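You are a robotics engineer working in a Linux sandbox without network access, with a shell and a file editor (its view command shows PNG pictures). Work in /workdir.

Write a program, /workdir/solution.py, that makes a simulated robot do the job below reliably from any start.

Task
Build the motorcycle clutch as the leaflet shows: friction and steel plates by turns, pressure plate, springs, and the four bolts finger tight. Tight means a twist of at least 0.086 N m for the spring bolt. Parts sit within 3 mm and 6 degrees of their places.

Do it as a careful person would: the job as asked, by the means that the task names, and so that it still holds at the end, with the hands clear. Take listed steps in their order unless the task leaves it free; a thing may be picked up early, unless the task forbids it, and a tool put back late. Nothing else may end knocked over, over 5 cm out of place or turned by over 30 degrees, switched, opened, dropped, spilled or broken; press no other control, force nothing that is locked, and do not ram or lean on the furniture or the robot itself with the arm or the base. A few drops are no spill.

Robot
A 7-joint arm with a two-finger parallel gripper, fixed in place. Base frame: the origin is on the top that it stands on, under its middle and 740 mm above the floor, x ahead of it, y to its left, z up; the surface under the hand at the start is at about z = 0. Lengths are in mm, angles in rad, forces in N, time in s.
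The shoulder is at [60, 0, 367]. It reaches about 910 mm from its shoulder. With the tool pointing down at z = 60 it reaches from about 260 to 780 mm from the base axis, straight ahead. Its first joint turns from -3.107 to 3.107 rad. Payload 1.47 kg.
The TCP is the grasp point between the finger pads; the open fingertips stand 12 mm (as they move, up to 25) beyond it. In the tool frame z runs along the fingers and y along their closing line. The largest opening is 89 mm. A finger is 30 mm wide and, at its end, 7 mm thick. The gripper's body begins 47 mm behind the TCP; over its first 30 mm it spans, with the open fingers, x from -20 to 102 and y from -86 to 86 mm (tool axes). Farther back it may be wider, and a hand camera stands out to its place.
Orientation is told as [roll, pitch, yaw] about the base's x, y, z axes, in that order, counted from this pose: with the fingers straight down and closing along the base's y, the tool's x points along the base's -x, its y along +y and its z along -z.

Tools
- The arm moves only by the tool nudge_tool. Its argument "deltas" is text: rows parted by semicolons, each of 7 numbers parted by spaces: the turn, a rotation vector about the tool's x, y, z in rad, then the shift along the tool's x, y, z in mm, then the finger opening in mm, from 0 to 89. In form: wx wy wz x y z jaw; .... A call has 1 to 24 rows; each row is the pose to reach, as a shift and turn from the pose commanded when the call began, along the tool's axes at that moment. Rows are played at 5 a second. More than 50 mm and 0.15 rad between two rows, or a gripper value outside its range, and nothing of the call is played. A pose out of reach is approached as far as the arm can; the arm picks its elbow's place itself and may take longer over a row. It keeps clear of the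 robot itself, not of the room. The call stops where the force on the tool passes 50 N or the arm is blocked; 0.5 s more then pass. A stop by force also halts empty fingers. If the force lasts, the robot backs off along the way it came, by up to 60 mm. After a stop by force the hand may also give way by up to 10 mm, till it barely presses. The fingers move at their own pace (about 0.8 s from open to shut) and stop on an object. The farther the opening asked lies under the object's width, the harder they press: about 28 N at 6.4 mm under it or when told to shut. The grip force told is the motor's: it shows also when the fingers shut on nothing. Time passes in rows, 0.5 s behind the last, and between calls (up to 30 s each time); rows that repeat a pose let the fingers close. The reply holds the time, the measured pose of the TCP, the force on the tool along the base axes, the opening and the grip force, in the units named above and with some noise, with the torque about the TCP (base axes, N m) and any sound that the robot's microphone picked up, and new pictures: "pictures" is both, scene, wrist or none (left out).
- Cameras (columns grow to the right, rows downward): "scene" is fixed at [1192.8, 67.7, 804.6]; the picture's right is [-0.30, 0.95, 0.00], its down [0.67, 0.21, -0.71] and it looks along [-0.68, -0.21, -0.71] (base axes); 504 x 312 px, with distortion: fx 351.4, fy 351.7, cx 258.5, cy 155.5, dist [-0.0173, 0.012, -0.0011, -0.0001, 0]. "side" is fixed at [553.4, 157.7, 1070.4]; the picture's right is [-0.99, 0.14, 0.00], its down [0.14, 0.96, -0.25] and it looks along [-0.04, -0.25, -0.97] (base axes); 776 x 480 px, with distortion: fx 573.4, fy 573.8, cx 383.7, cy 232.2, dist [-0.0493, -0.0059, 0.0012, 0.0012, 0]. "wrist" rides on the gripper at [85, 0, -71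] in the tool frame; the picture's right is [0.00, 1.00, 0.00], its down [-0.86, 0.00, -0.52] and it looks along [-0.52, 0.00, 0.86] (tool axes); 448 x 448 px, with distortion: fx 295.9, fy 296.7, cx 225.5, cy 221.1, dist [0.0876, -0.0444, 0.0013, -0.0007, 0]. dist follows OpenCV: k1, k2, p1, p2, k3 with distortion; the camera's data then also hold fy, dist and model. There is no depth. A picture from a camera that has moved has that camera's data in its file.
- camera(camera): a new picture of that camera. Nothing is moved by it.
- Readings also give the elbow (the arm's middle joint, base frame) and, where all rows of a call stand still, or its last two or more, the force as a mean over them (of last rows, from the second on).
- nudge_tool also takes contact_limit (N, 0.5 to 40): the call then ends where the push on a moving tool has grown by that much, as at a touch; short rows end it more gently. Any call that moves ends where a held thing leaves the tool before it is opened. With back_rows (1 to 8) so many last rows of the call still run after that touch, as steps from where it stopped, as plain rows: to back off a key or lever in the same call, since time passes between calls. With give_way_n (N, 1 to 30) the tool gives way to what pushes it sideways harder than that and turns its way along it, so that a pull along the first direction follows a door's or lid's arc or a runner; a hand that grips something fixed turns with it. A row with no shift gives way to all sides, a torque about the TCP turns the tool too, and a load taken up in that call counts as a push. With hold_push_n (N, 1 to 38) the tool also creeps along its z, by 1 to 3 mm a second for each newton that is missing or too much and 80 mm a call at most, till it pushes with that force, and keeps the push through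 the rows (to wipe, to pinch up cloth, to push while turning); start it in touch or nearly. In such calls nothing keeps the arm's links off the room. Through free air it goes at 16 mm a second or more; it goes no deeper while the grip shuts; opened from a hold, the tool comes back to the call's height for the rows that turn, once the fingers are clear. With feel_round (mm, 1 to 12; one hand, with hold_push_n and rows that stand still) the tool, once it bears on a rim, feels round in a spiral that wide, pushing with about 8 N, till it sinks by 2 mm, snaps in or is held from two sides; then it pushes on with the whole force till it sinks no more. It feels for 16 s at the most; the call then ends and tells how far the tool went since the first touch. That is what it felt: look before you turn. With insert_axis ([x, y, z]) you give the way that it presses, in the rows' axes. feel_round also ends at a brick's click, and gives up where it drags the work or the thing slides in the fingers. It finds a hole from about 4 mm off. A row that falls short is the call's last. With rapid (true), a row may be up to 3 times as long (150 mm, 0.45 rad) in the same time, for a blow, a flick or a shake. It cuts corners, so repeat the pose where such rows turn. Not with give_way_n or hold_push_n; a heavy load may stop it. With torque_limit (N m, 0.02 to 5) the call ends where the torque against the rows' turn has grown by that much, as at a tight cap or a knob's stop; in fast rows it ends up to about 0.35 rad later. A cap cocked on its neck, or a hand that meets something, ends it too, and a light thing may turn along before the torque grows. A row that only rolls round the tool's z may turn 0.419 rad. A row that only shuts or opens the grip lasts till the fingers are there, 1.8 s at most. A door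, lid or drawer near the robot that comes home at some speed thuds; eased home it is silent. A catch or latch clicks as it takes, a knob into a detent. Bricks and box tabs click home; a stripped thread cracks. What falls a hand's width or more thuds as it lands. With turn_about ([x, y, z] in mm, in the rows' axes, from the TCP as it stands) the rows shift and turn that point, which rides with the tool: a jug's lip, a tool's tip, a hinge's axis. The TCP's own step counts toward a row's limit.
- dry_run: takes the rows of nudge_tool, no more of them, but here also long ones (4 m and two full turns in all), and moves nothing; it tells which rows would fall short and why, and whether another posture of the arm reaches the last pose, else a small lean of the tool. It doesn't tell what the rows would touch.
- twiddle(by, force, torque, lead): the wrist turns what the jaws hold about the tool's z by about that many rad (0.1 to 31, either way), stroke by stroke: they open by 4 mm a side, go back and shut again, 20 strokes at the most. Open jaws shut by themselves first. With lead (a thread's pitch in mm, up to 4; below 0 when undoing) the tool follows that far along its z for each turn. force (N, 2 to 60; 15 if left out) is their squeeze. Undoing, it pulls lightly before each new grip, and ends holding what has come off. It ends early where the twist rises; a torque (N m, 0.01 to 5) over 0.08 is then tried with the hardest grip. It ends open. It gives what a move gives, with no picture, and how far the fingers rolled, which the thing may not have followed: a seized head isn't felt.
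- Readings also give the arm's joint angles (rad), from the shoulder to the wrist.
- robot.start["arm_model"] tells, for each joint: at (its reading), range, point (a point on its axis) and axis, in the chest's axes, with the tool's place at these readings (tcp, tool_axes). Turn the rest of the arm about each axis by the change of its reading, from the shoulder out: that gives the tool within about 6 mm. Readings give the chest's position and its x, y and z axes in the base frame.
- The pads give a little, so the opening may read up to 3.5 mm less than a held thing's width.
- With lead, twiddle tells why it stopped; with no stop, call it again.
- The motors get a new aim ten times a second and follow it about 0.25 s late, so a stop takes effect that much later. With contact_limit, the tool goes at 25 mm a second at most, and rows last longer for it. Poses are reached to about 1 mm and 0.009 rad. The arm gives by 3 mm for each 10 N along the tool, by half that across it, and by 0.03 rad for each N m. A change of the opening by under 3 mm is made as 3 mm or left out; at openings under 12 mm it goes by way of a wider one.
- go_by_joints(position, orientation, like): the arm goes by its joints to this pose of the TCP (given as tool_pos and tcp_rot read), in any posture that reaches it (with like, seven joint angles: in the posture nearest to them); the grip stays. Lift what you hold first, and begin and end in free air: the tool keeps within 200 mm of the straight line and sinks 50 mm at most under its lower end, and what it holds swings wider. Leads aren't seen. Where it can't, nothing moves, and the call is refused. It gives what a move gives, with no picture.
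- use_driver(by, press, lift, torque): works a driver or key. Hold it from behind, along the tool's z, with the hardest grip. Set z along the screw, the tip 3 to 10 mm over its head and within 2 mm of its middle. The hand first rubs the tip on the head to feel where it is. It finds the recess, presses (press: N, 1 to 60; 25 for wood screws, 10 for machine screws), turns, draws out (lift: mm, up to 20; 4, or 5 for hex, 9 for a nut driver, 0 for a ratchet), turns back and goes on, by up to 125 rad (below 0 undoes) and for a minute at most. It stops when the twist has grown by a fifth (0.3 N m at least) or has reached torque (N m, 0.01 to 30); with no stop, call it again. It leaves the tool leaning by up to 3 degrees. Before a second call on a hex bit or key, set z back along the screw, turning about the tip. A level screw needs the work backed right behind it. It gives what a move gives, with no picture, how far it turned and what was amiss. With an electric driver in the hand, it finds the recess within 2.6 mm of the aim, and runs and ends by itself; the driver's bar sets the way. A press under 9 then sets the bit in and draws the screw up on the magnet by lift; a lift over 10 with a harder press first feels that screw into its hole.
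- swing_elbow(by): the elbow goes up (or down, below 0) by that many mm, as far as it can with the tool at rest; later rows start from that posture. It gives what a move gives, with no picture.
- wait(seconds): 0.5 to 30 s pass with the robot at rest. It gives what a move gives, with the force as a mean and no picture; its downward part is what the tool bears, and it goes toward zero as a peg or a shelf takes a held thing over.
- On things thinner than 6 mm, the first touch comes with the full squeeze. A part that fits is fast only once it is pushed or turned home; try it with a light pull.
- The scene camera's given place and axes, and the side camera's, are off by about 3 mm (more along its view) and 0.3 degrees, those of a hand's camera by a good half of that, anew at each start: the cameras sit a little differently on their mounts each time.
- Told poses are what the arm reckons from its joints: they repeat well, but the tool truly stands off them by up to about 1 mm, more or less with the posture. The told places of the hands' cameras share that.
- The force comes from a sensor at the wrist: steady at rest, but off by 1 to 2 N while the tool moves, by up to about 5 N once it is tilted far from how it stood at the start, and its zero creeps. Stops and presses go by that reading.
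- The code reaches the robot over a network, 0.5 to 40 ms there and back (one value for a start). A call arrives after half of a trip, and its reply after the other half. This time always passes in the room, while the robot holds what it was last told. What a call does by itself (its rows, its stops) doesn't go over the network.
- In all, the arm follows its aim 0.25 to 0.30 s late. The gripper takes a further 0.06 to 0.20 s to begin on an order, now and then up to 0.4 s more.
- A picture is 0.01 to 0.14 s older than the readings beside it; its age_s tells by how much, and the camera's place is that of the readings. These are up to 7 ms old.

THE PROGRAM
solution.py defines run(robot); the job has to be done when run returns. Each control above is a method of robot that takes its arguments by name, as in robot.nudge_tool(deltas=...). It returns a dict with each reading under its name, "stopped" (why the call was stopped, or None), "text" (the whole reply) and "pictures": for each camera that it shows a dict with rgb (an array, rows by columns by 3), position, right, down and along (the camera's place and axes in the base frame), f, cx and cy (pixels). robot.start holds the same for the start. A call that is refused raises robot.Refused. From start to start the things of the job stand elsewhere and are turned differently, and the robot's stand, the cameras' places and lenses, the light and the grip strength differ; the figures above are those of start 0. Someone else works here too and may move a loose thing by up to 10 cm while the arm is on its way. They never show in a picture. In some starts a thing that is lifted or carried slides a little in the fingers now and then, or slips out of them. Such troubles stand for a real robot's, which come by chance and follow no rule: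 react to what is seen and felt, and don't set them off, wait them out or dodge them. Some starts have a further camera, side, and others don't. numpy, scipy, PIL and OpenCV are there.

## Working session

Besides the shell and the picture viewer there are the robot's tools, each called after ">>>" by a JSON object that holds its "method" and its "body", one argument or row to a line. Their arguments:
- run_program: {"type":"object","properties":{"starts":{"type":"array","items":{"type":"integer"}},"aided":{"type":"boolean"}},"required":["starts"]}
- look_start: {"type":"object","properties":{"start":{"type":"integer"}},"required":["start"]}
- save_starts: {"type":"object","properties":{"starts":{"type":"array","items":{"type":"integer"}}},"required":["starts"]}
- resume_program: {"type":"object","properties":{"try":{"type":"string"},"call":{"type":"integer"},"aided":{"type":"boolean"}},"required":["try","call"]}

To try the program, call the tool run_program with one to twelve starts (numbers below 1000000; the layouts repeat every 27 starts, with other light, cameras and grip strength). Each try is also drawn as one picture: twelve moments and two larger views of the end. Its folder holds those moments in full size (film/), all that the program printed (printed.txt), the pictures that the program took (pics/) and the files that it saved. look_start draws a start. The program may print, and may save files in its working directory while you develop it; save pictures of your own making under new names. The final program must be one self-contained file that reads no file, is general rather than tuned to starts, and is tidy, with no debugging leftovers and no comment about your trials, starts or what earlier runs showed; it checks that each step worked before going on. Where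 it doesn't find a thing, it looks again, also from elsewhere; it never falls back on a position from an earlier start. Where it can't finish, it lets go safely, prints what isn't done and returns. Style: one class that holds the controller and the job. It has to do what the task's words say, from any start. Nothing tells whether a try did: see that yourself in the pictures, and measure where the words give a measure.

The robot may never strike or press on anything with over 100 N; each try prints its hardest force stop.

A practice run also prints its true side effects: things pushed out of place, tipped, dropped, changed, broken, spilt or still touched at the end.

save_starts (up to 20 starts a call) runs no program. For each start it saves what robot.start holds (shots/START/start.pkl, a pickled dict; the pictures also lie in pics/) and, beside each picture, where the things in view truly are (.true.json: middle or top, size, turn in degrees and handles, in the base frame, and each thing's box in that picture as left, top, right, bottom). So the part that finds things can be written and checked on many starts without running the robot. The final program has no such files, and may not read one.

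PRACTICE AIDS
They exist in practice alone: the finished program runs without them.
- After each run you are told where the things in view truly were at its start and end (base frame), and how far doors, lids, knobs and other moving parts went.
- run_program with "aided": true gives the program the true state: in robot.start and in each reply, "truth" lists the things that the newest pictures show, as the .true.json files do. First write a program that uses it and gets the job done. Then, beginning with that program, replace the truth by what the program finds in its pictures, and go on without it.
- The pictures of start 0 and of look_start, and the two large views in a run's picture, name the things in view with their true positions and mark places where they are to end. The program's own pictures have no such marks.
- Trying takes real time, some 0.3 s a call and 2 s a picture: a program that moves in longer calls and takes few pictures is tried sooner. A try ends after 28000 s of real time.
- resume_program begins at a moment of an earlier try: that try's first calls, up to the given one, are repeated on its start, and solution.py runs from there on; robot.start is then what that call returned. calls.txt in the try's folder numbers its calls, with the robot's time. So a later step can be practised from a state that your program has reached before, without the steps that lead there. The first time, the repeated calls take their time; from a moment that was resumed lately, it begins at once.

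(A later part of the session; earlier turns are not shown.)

```bash
cd /workdir; dev/lg 020 170 | grep -v "plan_\|check"
```

```text
   0     0  ===== pressure plate 7
   2   363  inspect pre<232.4 63.7 15.4|y-41 t0.3>q0.71  
  14   382  pick  [20.70 pre<7.8 -0.0 29.9|y-90 t26.0>q0.00 [ 0.5  0.2 -0.   2.8 -0.3  0.6 -0.1]] 
  15   382    measure_held pre<232.0 63.9 32.1|y-41 t0.3>q0.54 [pre<7.8 -0.6 30.0|y-90 t25.9>q0.54 20.70 v4 true-est [1.  0.1 1.9] tilt 0] 
  19   387    measure_held pre<477.9 -171.3 122.9|y-135 t0.1>q0.53 [pre<7.6 -0.3 30.1|y-90 t25.9>q0.53 20.70 v5 true-est [0.1 0.3 3.1] tilt 0] 
  21   390    measure_held pre<477.9 -171.6 105.0|y-135 t0.1>q0.56 [pre<7.5 -0.1 30.1|y-90 t25.8>q0.56 20.70 v6 true-est [ 0.1 -0.4  2. ] tilt 0] 
  23   393    feel_in  <482.7 -176.0 117.2|y-225 t25.9> 
  26   396  place  [<486.4 -179.6 148.1|y-225 t25.8> 0 [-0.5  0.6  0.   1.8  0.1  1.2  0.2]] 
  30   402  ===== spring 8
  38   412  inspect spr<606.1 -99.1 17.0|y-183 t0.3>q0.67  
  50   430  pick  [17.20 spr<-0.5 -0.0 26.5|y-30 t0.5>q0.00 [-0.2  0.7 -0.   1.9  0.   0.6  0.4]] 
  51   430    measure_held spr<605.4 -99.1 32.0|y-183 t0.6>q0.32 [spr<-0.8 -0.2 26.8|y-30 t0.7>q0.32 17.20 v12 true-est [1.6 0.1 1. ] tilt 0] 
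  55   435    measure_held spr<450.8 -172.0 128.6|y-165 t0.1>q0.32 [spr<-0.7 0.2 26.6|y-30 t0.6>q0.32 17.20 v13 true-est [1.2 0.  0.4] tilt 1] 
  57   437    measure_held spr<451.1 -171.6 111.9|y-165 t0.2>q0.32 [spr<-0.9 -0.3 26.6|y-30 t0.7>q0.32 17.20 v14 true-est [ 0.9 -0.4  0.1] tilt 1] 
  59   441    feel_in  <451.4 -172.5 115.0|y-195 t0.6> 
  62   445  place  [<451.0 -172.0 146.8|y-195 t0.6> 0 [-0.4  0.2 -0.1  2.4  0.   0.5 -0.2]] 
  66   450  ===== spring 9
  74   460  inspect spr<565.2 -110.8 11.2|y90 t0.2>q0.67  
  90   482  pick  [16.30 spr<-0.2 0.0 26.1|y-270 t0.5>q0.00 [-0.2  0.6  0.   2.  -0.   0.5 -0.2]] 
  91   482    measure_held spr<566.2 -110.5 27.5|y90 t0.5>q0.23 [spr<-0.3 -0.5 26.0|y-270 t0.6>q0.23 16.30 v20 true-est [-0.2  0.5 -0.5] tilt 0] 
  95   486    measure_held spr<505.0 -171.7 129.1|y76 t0.3>q0.22 [spr<-0.6 -0.6 26.1|y-270 t0.6>q0.22 16.30 v21 true-est [ 0.  -0.3 -1.1] tilt 0] 
  97   488    measure_held spr<504.9 -171.6 111.2|y75 t0.3>q0.20 [spr<-0.6 -0.5 26.2|y-270 t0.7>q0.20 16.30 v22 true-est [ 0.1 -0.4 -0.2] tilt 1] 
 100   493    feel_in  <504.8 -171.8 114.5|y-194 t0.7> 
 103   497  place  [<504.7 -171.8 146.9|y-194 t0.7> 0 [-0.4  0.3  0.   2.2 -0.   0.6 -0.1]] 
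 107   502  ===== spring 10
 114   511  inspect spr<580.3 -149.6 10.8|y-88 t0.9>q0.66  
 131   534  pick  [16.30 spr<-0.4 -0.0 26.2|y-105 t0.4>q0.00 [-0.3  0.7 -0.   1.9  0.   0.5 -0.1]] 
 132   535    measure_held spr<580.2 -149.2 27.1|y-88 t1.0>q0.29 [spr<-0.1 -0.1 26.2|y-105 t0.5>q0.29 16.30 v28 true-est [ 0.8  0.2 -0.1] tilt 0] 
 136   539    measure_held spr<478.1 -199.0 128.9|y-105 t0.2>q0.28 [spr<-0.2 -0.1 26.4|y-105 t0.4>q0.28 16.30 v29 true-est [0.9 0.  0.1] tilt 1] 
 138   541    measure_held spr<477.5 -198.7 111.0|y-105 t0.3>q0.24 [spr<-0.4 0.1 26.2|y-105 t0.4>q0.24 16.30 v30 true-est [0.5 0.7 0. ] tilt 1] 
 145   549    feel_in  <477.9 -199.0 116.0|y-210 t0.5> 
 148   553  place  [<477.7 -198.8 147.8|y-210 t0.5> 0 [-0.4  0.3 -0.   2.3  0.   0.6  0.1]] 
 152   558  ===== spring 11
 159   567  inspect spr<511.1 -4.4 17.1|y-182 t2.5>q0.67  
 172   586  pick  [16.30 spr<0.5 -0.0 26.1|y-30 t0.4>q0.00 [-0.   0.5  0.   2.3  0.1  0.4  0.5]] 
 173   586    measure_held spr<512.0 -4.0 32.4|y-182 t2.8>q0.28 [spr<0.5 0.1 26.3|y-30 t0.4>q0.28 16.30 v36 true-est [1.  0.  0.6] tilt 0] 
 177   591    measure_held spr<478.1 -145.1 128.3|y-165 t0.2>q0.30 [spr<0.3 0.4 26.4|y-30 t0.5>q0.30 16.30 v37 true-est [0.9 0.1 0.7] tilt 3] 
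 179   593    measure_held spr<477.9 -144.6 111.4|y-165 t0.3>q0.30 [spr<0.2 0.2 26.6|y-30 t0.6>q0.30 16.30 v38 true-est [1.1 0.6 0.6] tilt 3] 
 181   597    feel_in  <477.5 -144.8 116.8|y-195 t0.4> 
 184   601  place  [<477.1 -144.7 148.8|y-194 t0.4> 0 [-0.3  0.2 -0.   2.4 -0.   0.6 -0.1]] 
 188   606  ===== bolt 12
 196   618  inspect bol<580.4 -42.5 16.1|y-121 t0.7>q0.50  
 208   635  pick  [12.00 bol<0.3 0.0 29.9|y-90 t0.4>q0.00 [-0.1  0.6  0.   2.   0.   0.5  0.4]] 
 209   636    measure_held bol<580.1 -42.6 31.5|y-121 t0.8>q0.22 [bol<0.4 0.2 30.1|y-90 t0.3>q0.22 12.00 v44 true-est [0.9 0.6 1.5] tilt 0] 
 213   640    measure_held bol<451.1 -171.5 128.3|y-120 t0.1>q0.20 [bol<0.5 -0.1 30.2|y-90 t0.3>q0.20 12.00 v45 true-est [ 0.9 -0.5  0.7] tilt 1] 
 215   642    measure_held bol<451.1 -171.4 111.3|y-120 t0.1>q0.15 [bol<0.3 -0.2 30.2|y-90 t0.3>q0.15 12.00 v46 true-est [ 0.9 -0.6  0.7] tilt 1] 
 222   648      * nudge_tool stopped in row 6: the force on the tool changed by as much a [450.5, -171.5, 132.4] F [0.2, 0.2, -0.2] w 12.0 
 222   648    feel_in  <450.5 -171.5 132.4|y-210 t0.3> 
 225   652  place  [<450.4 -172.5 164.3|y-210 t0.3> 0 [-0.4  0.1 -0.   2.4 -0.   0.6  0.1]] 
 237   731    * twiddle  [450.6, -172.2, 132.4] F [0.2, -0.4, -0.1] w 18.9 {'fingers rolled': 19.216, 'strokes': 8}
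 238   779    * twiddle the grip shut on nothing [450.5, -172.6, 133.2] F [0.3, -0.4, -0.2] w 0.0 {'fingers rolled': 8.535, 'strokes': 4}
 239   780  tighten   
 242   785  ===== bolt 13
 250   795  inspect   
 260   806  inspect bol<650.3 -20.9 10.4|y89 t0.1>q0.47  
 277   828  pick  [12.00 bol<1.8 0.0 30.5|y90 t10.9>q0.00 [-0.   0.9 -0.   1.4  0.   1.  -0. ]] 
 278   829    measure_held bol<649.6 -20.6 25.6|y89 t0.2>q0.24 [bol<1.5 0.0 30.5|y90 t10.9>q0.24 12.00 v55 true-est [1.4 0.6 1.4] tilt 1] 
 282   835    measure_held bol<504.1 -172.5 129.8|y75 t0.2>q0.20 [bol<1.5 0.4 30.7|y90 t10.9>q0.20 12.00 v56 true-est [0.9 0.5 1.2] tilt 1] 
 284   837    measure_held bol<504.6 -172.4 110.7|y75 t0.1>q0.18 [bol<1.0 0.3 30.5|y90 t10.9>q0.18 12.00 v57 true-est [1.4 0.4 1.3] tilt 1] 
 288   841      * nudge_tool stopped in row 6: the force on the tool changed by as much a [508.9, -173.4, 132.6] F [0.1, -0.3, 0.0] w 12.0 
 288   841    feel_in  <508.9 -173.4 132.6|y-195 t10.9> 
 291   845  place  [<510.8 -174.2 164.8|y-195 t10.9> 0 [-0.4  0.4 -0.   2.  -0.   1.  -0.1]] 
 303   916    * twiddle  [505.3, -172.7, 131.3] F [0.4, -0.4, -0.4] w 18.9 {'fingers rolled': 19.199, 'strokes': 7}
 304   964    * twiddle the grip shut on nothing [503.7, -171.8, 133.1] F [0.4, -0.4, 0.1] w 0.0 {'fingers rolled': 8.36, 'strokes': 4}
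 305   965  tighten   
 308   970  ===== bolt 14
 315   983  inspect bol<476.8 -98.7 0.8|y-233 t34.3>q0.37  
 315   983  pick RAISED AttributeError("'NoneType' object has no attribute 'pose'")
Traceback (most recent call last):
AttributeError: 'NoneType' object has no attribute 'pose'
```

```bash
cd /workdir; sed -n '226,239p' runs/020_start2/c.txt | cut -c1-250; grep -h -i -A3 "twid\|rolled\|strokes" runs/00[678]_start3/printed.txt | cut -c1-260 | head -50; cat dev/e7.py
```

```text
226 set_opening tighten nudge_tool  0.0000 0.0000 0.0000 0.000 0.000 0.000 24.0 {} -> [449.9, -171.3, 164.5] [0.003, -0.004, 2.623] F [0.4, -0.1, -0.2] w 23.9 None
227 travel tighten go_by_joints  {'position': [450.8804010804921, -171.90397234084327, 160.03333333333333]} -> [450.9, -172.2, 160.0] [-0.002, 0.002, 2.726] F [0.4, -0.2, -0.4] w 23.9 None
228 glide move nudge_tool -0.0020 -0.0020 -0.0014 -0.142 -0.259 2.147 24.0 {} -> [451.5, -171.9, 158.2] [0.003, -0.004, 2.726] F [0.1, -0.4, -0.3] w 23.9 None
229 look _look2 nudge_tool 0.0000 0.0000 0.0000 0.000 0.000 0.000 24.0 {'pictures': 'wrist'} -> [451.4, -171.7, 157.8] [0.003, -0.004, 2.726] F [0.2, -0.4, -0.3] w 23.9 None
230 glide move nudge_tool 0.0030 0.0039 -0.0017 -0.451 0.292 13.106 24.0 {} -> [450.3, -171.3, 144.3] [-0.002, 0.004, 2.735] F [0.1, 0.0, -0.1] w 23.9 None
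231 glide move nudge_tool -0.0021 -0.0041 0.0073 0.663 0.258 -0.395 24.0 {} -> [450.9, -172.2, 145.6] [0.003, -0.003, 2.722] F [0.2, 0.0, -0.1] w 23.9 None
232 glide move nudge_tool 0.0029 0.0029 -0.0057 -0.247 -0.330 0.903 24.0 {} -> [450.6, -172.4, 144.3] [-0.002, 0.003, 2.731] F [0.2, -0.1, -0.1] w 23.9 None
233 glide move nudge_tool -0.0020 -0.0031 0.0033 -0.050 -0.633 -0.396 24.0 {} -> [450.2, -171.2, 144.0] [0.002, -0.002, 2.725] F [-0.4, -0.3, -0.1] w 23.9 None
234 glide move nudge_tool 0.0020 0.0019 -0.0027 0.795 0.305 -0.698 24.0 {} -> [451.7, -171.8, 145.5] [0.002, 0.0, 2.726] F [0.1, -0.2, -0.2] w 23.9 None
235 glide move nudge_tool 0.0020 -0.0001 -0.0017 -0.819 0.359 0.804 24.0 {} -> [450.6, -172.2, 144.1] [0.002, 0.0, 2.726] F [0.3, -0.3, -0.1] w 23.9 None
236 glide move nudge_tool  0.0020 -0.0001 -0.0017 0.026 -0.472 11.402 24.0 {'contact_limit': 3} -> [450.8, -171.3, 133.6] [-0.005, -0.005, 2.735] F [0.3, -0.2, -0.1] w 23.9 None
237 g fit twiddle  {'by': 31, 'force': 15, 'torque': 0.12, 'lead': 1.0} -> [450.6, -172.2, 132.4] [0.014, -0.005, -0.775] F [0.2, -0.4, -0.1] w 18.9 None
238 g fit twiddle  {'by': 31, 'force': 15, 'torque': 0.12, 'lead': 1.0} -> [450.5, -172.6, 133.2] [0.009, -0.009, 0.272] F [0.3, -0.4, -0.2] w 0.0 the grip shut on nothing
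239 glide move nudge_tool  -0.0000 0.0000 -0.0000 -0.270 0.270 -29.998 0.0 {} -> [450.5, -172.6, 162.6] [0.009, -0.009, 0.272] F [0.4, -0.5, -0.3] w 0.0 None
fingers rolled: 19.024
strokes: 7
[([573.0, 257.0, 11.0], 99.0, 0, [0.0, 22.0]), ([612.0, 249.0, 11.0], 59.0, 0, [0.0, 22.0]), ([529.0, 36.0, 100.0], 161.0, 0, [89.0, 111.0]), ([445.0, 251.0, 11.0], 50.0, 0, [0.0, 22.0])]
t: 354.4
tool_pos: [528.9, 35.5, 129.1]
--
fingers rolled: 18.151
strokes: 8
stopped: it turns too hard, or the strokes slip, at about 0.11 N m
[([573.0, 257.0, 11.0], 99.0, 0, [0.0, 22.0]), ([612.0, 249.0, 11.0], 59.0, 0, [0.0, 22.0]), ([529.0, 36.0, 97.0], 129.0, 0, [86.0, 108.0]), ([445.0, 251.0, 11.0], 50.0, 0, [0.0, 22.0])]
  ik [ 0.58  0.26 -0.    2.28 -0.    0.6   0.75] 0.0
down t 361.7 p [445.0, 251.3, 42.0] r [0.0, 0.0, 2.969] F [0.1, 0.1, 0.0] T [-0.03, 0.03, 0.0] w 30.0 g 0.0 q [0.569, 0.557, 0.007, 2.255, -0.012, 0.328, 0.759] stop None
--
fingers rolled: 19.024
strokes: 7
[([573.0, 257.0, 11.0], 99.0, 0, [0.0, 22.0]), ([612.0, 249.0, 11.0], 59.0, 0, [0.0, 22.0]), ([529.0, 36.0, 97.0], 129.0, 0, [86.0, 108.0]), ([491.0, 36.0, 100.0], 80.0, 0, [89.0, 111.0])]
t: 506.3
tool_pos: [490.5, 35.5, 127.1]
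--
fingers rolled: 16.598
strokes: 8
stopped: the twist at the wrist rose to the torque asked for
[([573.0, 257.0, 11.0], 99.0, 0, [0.0, 22.0]), ([612.0, 249.0, 11.0], 59.0, 0, [0.0, 22.0]), ([529.0, 36.0, 97.0], 129.0, 0, [86.0, 108.0]), ([491.0, 36.0, 97.0], 179.0, 0, [86.0, 108.0])]
def run(robot):
    b = Base(robot); b.kin = Kin(robot.start)
    pi=np.pi
    import json,glob
    here=os.getcwd(); s=int(here.split('start')[-1])%27
    T={}
    for c in ['scene','side','wrist']:
        for t in json.load(open(f'/workdir/shots/{s}/pics/000_{c}.true.json'))['things']: T[(t['name'],tuple(t['centre']))]=t
    T=list(T.values())
    F=[t for t in T if t['name'][0]=='f']
    a=np.radians(np.median([round(t['yaw']/45)*45%360 for t in F]))+pi
    u=np.array([np.cos(a),np.sin(a),0]); v=np.array([-u[1],u[0],0])
    if s in (1,8): pass
    Fc=np.array([np.median([np.dot(t['centre'],d) for t in F]) for d in (u,v)])
    B=(Fc[0]-262.5)*u+(Fc[1]-60)*v
    print('B',B,np.degrees(a))
    def snap(tag):
        d=robot.camera(camera='wrist'); pic=d['pictures']['wrist']
        pickle.dump(dict(pic=pic,p=b.p,R=b.R,jaw=b.d['gripper_width'],truth=d.get('truth'),B=B,a=a,q=b.d['joint angles']),open(f'{tag}.pkl','wb'))
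    def go(p,R,tag):
        jump(b,p,R); b.move(p,R); snap(tag)
    az=np.arctan2(B[1],B[0]-60)
    def cam_at(c,yaw,lean):
        R=tool(yaw,lean); return np.array(c)-R@CAM,R
    go(*cam_at([470,0,560],pi,0.6),'first')
    for k,(y,dist,lean) in enumerate([(0,270,0.5),(-pi/2,200,0.15),(0,180,0.1),(pi/2,200,0.15),(pi*.8,250,0.0),(-pi*.8,220,0.0)]):
        go(*b.view_pose(B+[0,0,60],dist,az+pi+y,lean),f'cal{k}')
    p,R=b.view_pose(B+v*170+[0,0,10],300,az+pi,0.5); go(p,R,'rack')
    for jaw in (50,24,0,89): b.move(p,R,jaw=jaw,hold=4); snap(f'jaw{jaw}')
    for k,uu in enumerate((-230,230)):
        c=B+u*uu+v*80; r=np.hypot(*c[:2])
        go(*b.view_pose(c,420,np.arctan2(c[1],c[0]-60)+pi,0.35 if r<500 else 0.65),f'board{k}')
    small=[t for t in T if t['name'] in('clutch spring','spring bolt')]
    for k,t in enumerate(small):
        if not t['tilt'] and k%3: continue
        c=np.array(t['centre']); a0=np.arctan2(c[1],c[0]-60)
        for j,y in enumerate((-.9,.9)):
            go(*b.view_pose(c,200,a0+pi+y,0.0),f'small{k}_{j}')
```

```bash
cd /workdir; ls; wc src/*.py; cat src/a_geometry.py
```

```text
__pycache__
dev
pics
runs
shots
solution.py
src
start0
v
  276  1677 11801 src/a_geometry.py
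  200  1204  9160 src/b_vision.py
  111   698  5164 src/c_detect.py
   82   552  3908 src/d_plan.py
  527  2988 25801 src/e_job.py
 1196  7119 55834 total
"""Builds a motorcycle clutch: plates by turns, pressure plate, springs and bolts.

Lengths are in mm and angles in rad. A pose is a 4 x 4 matrix. A thing has a kind and a
pose; its kind gives the edges by which it is seen and the solids that the hand avoids.
"""
from functools import lru_cache
from itertools import product
from types import SimpleNamespace as Record

import cv2
import numpy as np
from numpy import pi
from numpy.linalg import inv, norm
from scipy.spatial.transform import Rotation

X, Y, Z = np.eye(3)


# ---------------------------------------------------------------- geometry

def frame(shift=(0, 0, 0), turn=(0, 0, 0)):
    pose = np.eye(4)
    pose[:3, :3] = cv2.Rodrigues(np.array(turn, float))[0]
    pose[:3, 3] = shift
    return pose


def spin(turn):
    return frame(turn=turn)


def carry(pose, points):
    return np.asarray(points, float) @ pose[:3, :3].T + pose[:3, 3]


def offset(start, end):
    """Shift and turn from one pose to another, along the axes of the first."""
    step = inv(start) @ end
    return np.r_[step[:3, 3], Rotation.from_matrix(step[:3, :3]).as_rotvec()]


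def moved(pose, step):
    return pose @ frame(step[:3], step[3:])


def tilt(pose):
    """Angle between a pose's z and the vertical, whichever end is up."""
    return np.arccos(min(1.0, abs(pose[2, 2])))


def heading(vector):
    return np.arctan2(vector[1], vector[0])


def tube(inner, outer, low, high, x=0, y=0):
    return [x, y, 0, 0, inner or -1e3, outer, low, high]


def box(x0, x1, y0, y1, low, high):
    return [(x0 + x1) / 2, (y0 + y1) / 2, abs(x1 - x0) / 2, abs(y1 - y0) / 2, -1e3, 0, low, high]


def distance(points, thing):
    """Signed distance of each point from a thing's solids."""
    local = carry(inv(thing.pose), points)[..., None, :]
    x, y, half_x, half_y, inner, outer, low, high = thing.kind.solids.T

    def join(a, b):
        return np.hypot(np.maximum(a, 0), np.maximum(b, 0)) + np.minimum(np.maximum(a, b), 0)

    radius = join(abs(local[..., 0] - x) - half_x, abs(local[..., 1] - y) - half_y)
    return join(np.maximum(radius - outer, inner - radius),
                np.maximum(local[..., 2] - high, low - local[..., 2])).min(-1)


# An edge is a row of points, each with its direction and a flag: seen only as an outline.

def arc(radius, z, count, span=(0, 2 * pi), x=0, outline=0):
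    a = span[0] + (span[1] - span[0]) * (np.arange(count) + 0.5) / count
    return np.c_[x + radius * np.cos(a), radius * np.sin(a), 0 * a + z,
                 -np.sin(a), np.cos(a), 0 * a, 0 * a + outline]


def line(start, end, count, outline=0):
    way = np.subtract(end, start)
    points = start + (np.arange(count)[:, None] + 0.5) / count * way
    return np.c_[points, np.tile([*way / norm(way), outline], (count, 1))]


def around(count, *edges, first=0):
    edges = np.vstack(edges)
    turns = [spin(Z * (first + 2 * pi * k / count)) for k in range(count)]
    return np.vstack([np.c_[carry(t, edges[:, :3]), carry(t, edges[:, 3:6]), edges[:, 6]]
                      for t in turns])


def both_sides(start, end, count):
    edge = line(start, end, count)
    return np.vstack([edge, edge * [1, -1, 1, 1, -1, 1, 1]])


def kind(name, solids, *edges, order=1, layer='colour'):
    """A kind of thing; order is the number of turns about its z in which it looks the same."""
    solids = np.array(solids, float)
    reach = solids[:, 2:4] + solids[:, 5:6]
    low, high = np.c_[solids[:, :2] - reach, solids[:, 6]].min(0), np.c_[solids[:, :2] + reach, solids[:, 7]].max(0)
    return Record(name=name, solids=solids, middle=(low + high) / 2, half=(high - low) / 2,
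                  edges=np.vstack(edges) if edges else None, order=order, layer=layer)


def thing(of_kind, pose):
    return Record(kind=of_kind, pose=pose, quality=0.0, tries=0)


def gaps(points, things):
    """Each point's distance from the nearest of the things; exact up to 20 mm."""
    least = np.full(points.shape[:-1], 20.0)
    for other in things:
        near = (abs(carry(inv(other.pose), points) - other.kind.middle) < other.kind.half + 20).all(-1)
        if near.any():
            least[near] = np.minimum(least[near], distance(points[near], other))
    return least


# ---------------------------------------------------------------- the parts

BOARD, POST_TOP = 6, 97
POSTS = [27 * np.array([np.cos(a), np.sin(a), 0]) for a in pi / 4 + pi / 2 * np.arange(4)]

BASKET = kind(
    'basket',
    [box(-70, 70, -70, 70, 0, 8), tube(0, 75, 0, 38), tube(57.5, 63.6, 0, 73.7), tube(0, 41, 0, 70)]
    + [tube(0, 5.2, 0, POST_TOP, *post[:2]) for post in POSTS],
    around(8, arc(63.6, 73.7, 6, (0.19, 0.6)), arc(60, 73.7, 6, (0.19, 0.6)),
           both_sides([60, 10.1, 73.7], [62, 10.1, 73.7], 1)),
    around(4, arc(3, POST_TOP + 0.2, 10, x=27), first=pi / 4),
    around(6, line([9.1, -4.2, 71.3], [9.1, 4.2, 71.3], 4)), order=2)
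FRICTION = kind(
    'friction plate', [tube(44.4, 56.3, -1.5, 1.5)],
    around(24, *(arc(radius, 1.5, 2, (0.05, 0.21)) for radius in (44.6, 56)),
           both_sides([49, 0.9, 1.5], [52, 0.9, 1.5], 1)),
    around(8, line([62.7, -5, 1.2], [62.7, 5, 1.2], 3),
           both_sides([57.5, 6, 1.2], [62, 6, 1.2], 3)), order=8)
STEEL = kind(
    'steel plate', [tube(42.5, 56.3, -1, 1)],
    arc(56.3, 1, 64),
    around(8, arc(42.5, 1, 6, (0.14, 0.645)), line([39.2, -2.7, 1], [39.2, 2.7, 1], 3),
           both_sides([39.7, 3.5, 1], [41.7, 3.5, 1], 2)), order=8)
PRESSURE = kind(
    'pressure plate', [tube(0, 55.95, -9.1, -2.1), tube(0, 52.95, -4, 0), tube(0, 9.8, 0, 14.1)],
    arc(53, 0, 40), arc(56, -2.1, 40), arc(56, -9.1, 40), arc(9.8, 14.1, 16), arc(5.8, 14.1, 16),
    around(4, arc(5.6, 0, 16, x=27), first=pi / 4), order=4)
SPRING = kind(
    'spring', [tube(0, 8.1, -10.5, 10.5)],
    around(36, line([8.1, 0, -9.5], [8.1, 0, 9.5], 6, outline=1)),
    arc(7.8, 10.4, 24, outline=1), arc(7.8, -10.4, 24, outline=1), layer='blue')
BOLT = kind(
    'bolt', [tube(0, 2.8, -10.6, 0), tube(0, 9.4, 0, 2), tube(0, 6, 2, 11)],
    around(6, line([6, -3, 11], [6, 3, 11], 3), line([6, 3.5, 3], [6, 3.5, 10], 3)),
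    arc(9.4, 2, 24), arc(9.4, 0, 24, outline=1), arc(2.8, -10.6, 8, outline=1),
    around(12, line([2.8, 0, -10], [2.8, 0, -1], 4, outline=1)), order=6)
STAND = kind('stand', [box(-160, 140, -125, 205, 70, 100), tube(0, 75, 100, 430, x=60),
                       tube(0, 45, 100, 900, -100, 170)])
GROUND = kind('bench and boards', [box(-900, 900, -900, 900, -40, 0), box(-100, 100, 122, 210, 0, BOARD),
                                   box(108, 417, -90, 210, 0, BOARD), box(-417, -108, -90, 210, 0, BOARD)])
RACKS = kind('rails, bar and pegs',
             [box(x - 60, x + 60, y - 3, y + 3, 0, 16) for x in (-340, -185, 185, 340) for y in (-50, 10, 110, 170)]
             + [box(-100, 100, 175, 210, 0, 14)] + [tube(0, 3.5, 0, 16, x, 144) for x in (-75, -25, 25, 75)])
LEAFLET = kind('room of the leaflet', [box(-330, 330, -450, -108 - z / 4, z, z + 40) for z in range(0, 280, 40)])
RINGS, SMALL = (FRICTION, STEEL), (SPRING, BOLT)
PLATES = (FRICTION, STEEL, PRESSURE)


# ---------------------------------------------------------------- the hand

CAMERA = np.array([85, 0, -71])
GAZE = np.array([-0.519, 0, 0.855])


def fingertip(opening):
    """How far the fingertips stand beyond the TCP."""
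    return np.interp(opening, [0, 12, 30, 50, 70, 89], [24.3, 25.1, 25, 22.8, 18.8, 12.2])


def finger_boxes(opening):
    tip, gap = fingertip(opening), opening / 2
    return [(-half, half, side * (gap + inner), side * (gap + outer), tip - back, tip - front)
            for half, inner, outer, back, front in
            [(15, 0, 7, 13, 0), (15, 0, 12.5, 38, 13), (15, 2, 24, 58, 38), (7, 12, 44, 90, 48)]
            for side in (1, -1)]


@lru_cache(None)
def hand_points(opening):
    """Points on the surface of the fingers, the gripper's body, its camera and the wrist."""
    body = [(-24, 32, -54, 54, -150, -45), (30, 85, -6, 6, -128, -88),
            (76, 112, -15, 15, -100, -64), (-39, 39, -39, 39, -290, -120)]
    points = []
    for limits, pitch in zip(finger_boxes(opening) + body, [4, 4, 7, 7, 11, 11, 15, 15, 15, 20, 12, 30]):
        axes = [np.linspace(a, b, int(abs(b - a) / pitch) + 2) for a, b in np.reshape(limits, (3, 2))]
        points += [p for p in product(*axes) if any(v in (a[0], a[-1]) for v, a in zip(p, axes))]
    return np.array(points)


def outline(opening, held=None):
    """The hand's points, with those of the part that it holds."""
    points = hand_points(round(opening))
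    return np.vstack([points, carry(held.pose, held.kind.edges[::3, :3])]) if held else points


def grasp_pose(point, closing, up, lean, shift, depth, opening):
    """The hand with a point between its pads: depth from their tips and shift from their middle."""
    pose = frame(point)
    pose[:3, :3] = np.c_[np.cross(up, closing), closing, -up]
    return pose @ spin(lean) @ frame([-shift, 0, depth - fingertip(opening)])


def view_pose(target, range_, yaw, lean):
    """The hand with its camera aimed at a target; at a lean of 0.55 it looks straight down."""
    pose = spin(Z * yaw) @ spin(Y * (lean + pi))
    return frame(target - carry(pose, CAMERA + GAZE * range_)) @ pose


# ---------------------------------------------------------------- the arm

def make_arm(start):
    model, chest = start['arm_model'], np.array(start['chest position'], float)
    left, _, right = np.linalg.svd(np.transpose(model['tool_axes']))
    tool = frame(model['tcp'] + chest)
    tool[:3, :3] = left @ right
    axes = np.array(model['axis'])
    return Record(at=np.array(model['at']), points=model['point'] + chest, tool=tool,
                  axes=axes / norm(axes, axis=1, keepdims=True), limits=np.transpose(model['range']))


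def arm_pose(arm, angles):
    """The hand's pose, and each joint's place and axis."""
    pose, points, axes = np.eye(4), [], []
    for point, axis, change in zip(arm.points, arm.axes, angles - arm.at):
        points.append(carry(pose, point))
        axes.append(pose[:3, :3] @ axis)
        step = spin(axis * change)
        step[:3, 3] = point - step[:3, :3] @ point
        pose = pose @ step
    return pose @ arm.tool, np.array(points), np.array(axes)


def arm_angles(arm, goal):
    """Joint angles for a pose, elbow up and as near to a plane as can be; None if out of reach."""
    wrist = goal[:3, 3] - goal[:3, 2] * 247 - arm.points[0]
    if norm(wrist) > 725:
        return None
    rest = np.array([heading(wrist), 0.3, 0, 2, 0, 0.8, heading(wrist) - heading(goal[:3, 1]) - pi / 2])
    low, high = arm.limits + [[0.08], [-0.08]]
    low[3], low[6], high[6] = 0.55, -np.inf, np.inf
    angles = rest
    for pull in (3e-3, 1e-6):
        pulls = pull * np.array([0.5, 0, 1, 0, 0.5, 0, 0])
        for _ in range(25):
            pose, points, axes = arm_pose(arm, angles)
            error = np.r_[(goal - pose)[:3, 3] / 300, cv2.Rodrigues(goal[:3, :3] @ pose[:3, :3].T)[0].ravel()]
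            slopes = np.c_[np.cross(axes, pose[:3, 3] - points) / 300, axes]
            stiff = 1e-3 + 10 * ((angles <= low) | (angles >= high))
            step = np.linalg.solve(slopes @ slopes.T + np.diag(pulls + stiff), slopes @ error + pulls * (rest - angles))
            angles = np.clip(angles + step * min(1, 0.4 / abs(step).max()), low, high)
            if abs(step).max() < 3e-3:
                break
    angles[6] = (angles[6] + pi) % (2 * pi) - pi
    return angles if norm(error) < 3e-3 and all(abs(angles[[2, 4, 6]]) < [1, 2, 2.95]) else None


def arm_strain(angles):
    """A cost for postures that are twisted or near a joint's limit."""
    excess = [abs(angles[2]) - 0.2, abs(angles[4]) / 2 - 0.4, abs(angles[6]) - 2.4,
              0.9 - angles[3], 3 * (angles[3] - 2.9)]
    return 8 * np.maximum(excess, 0).sum()
```

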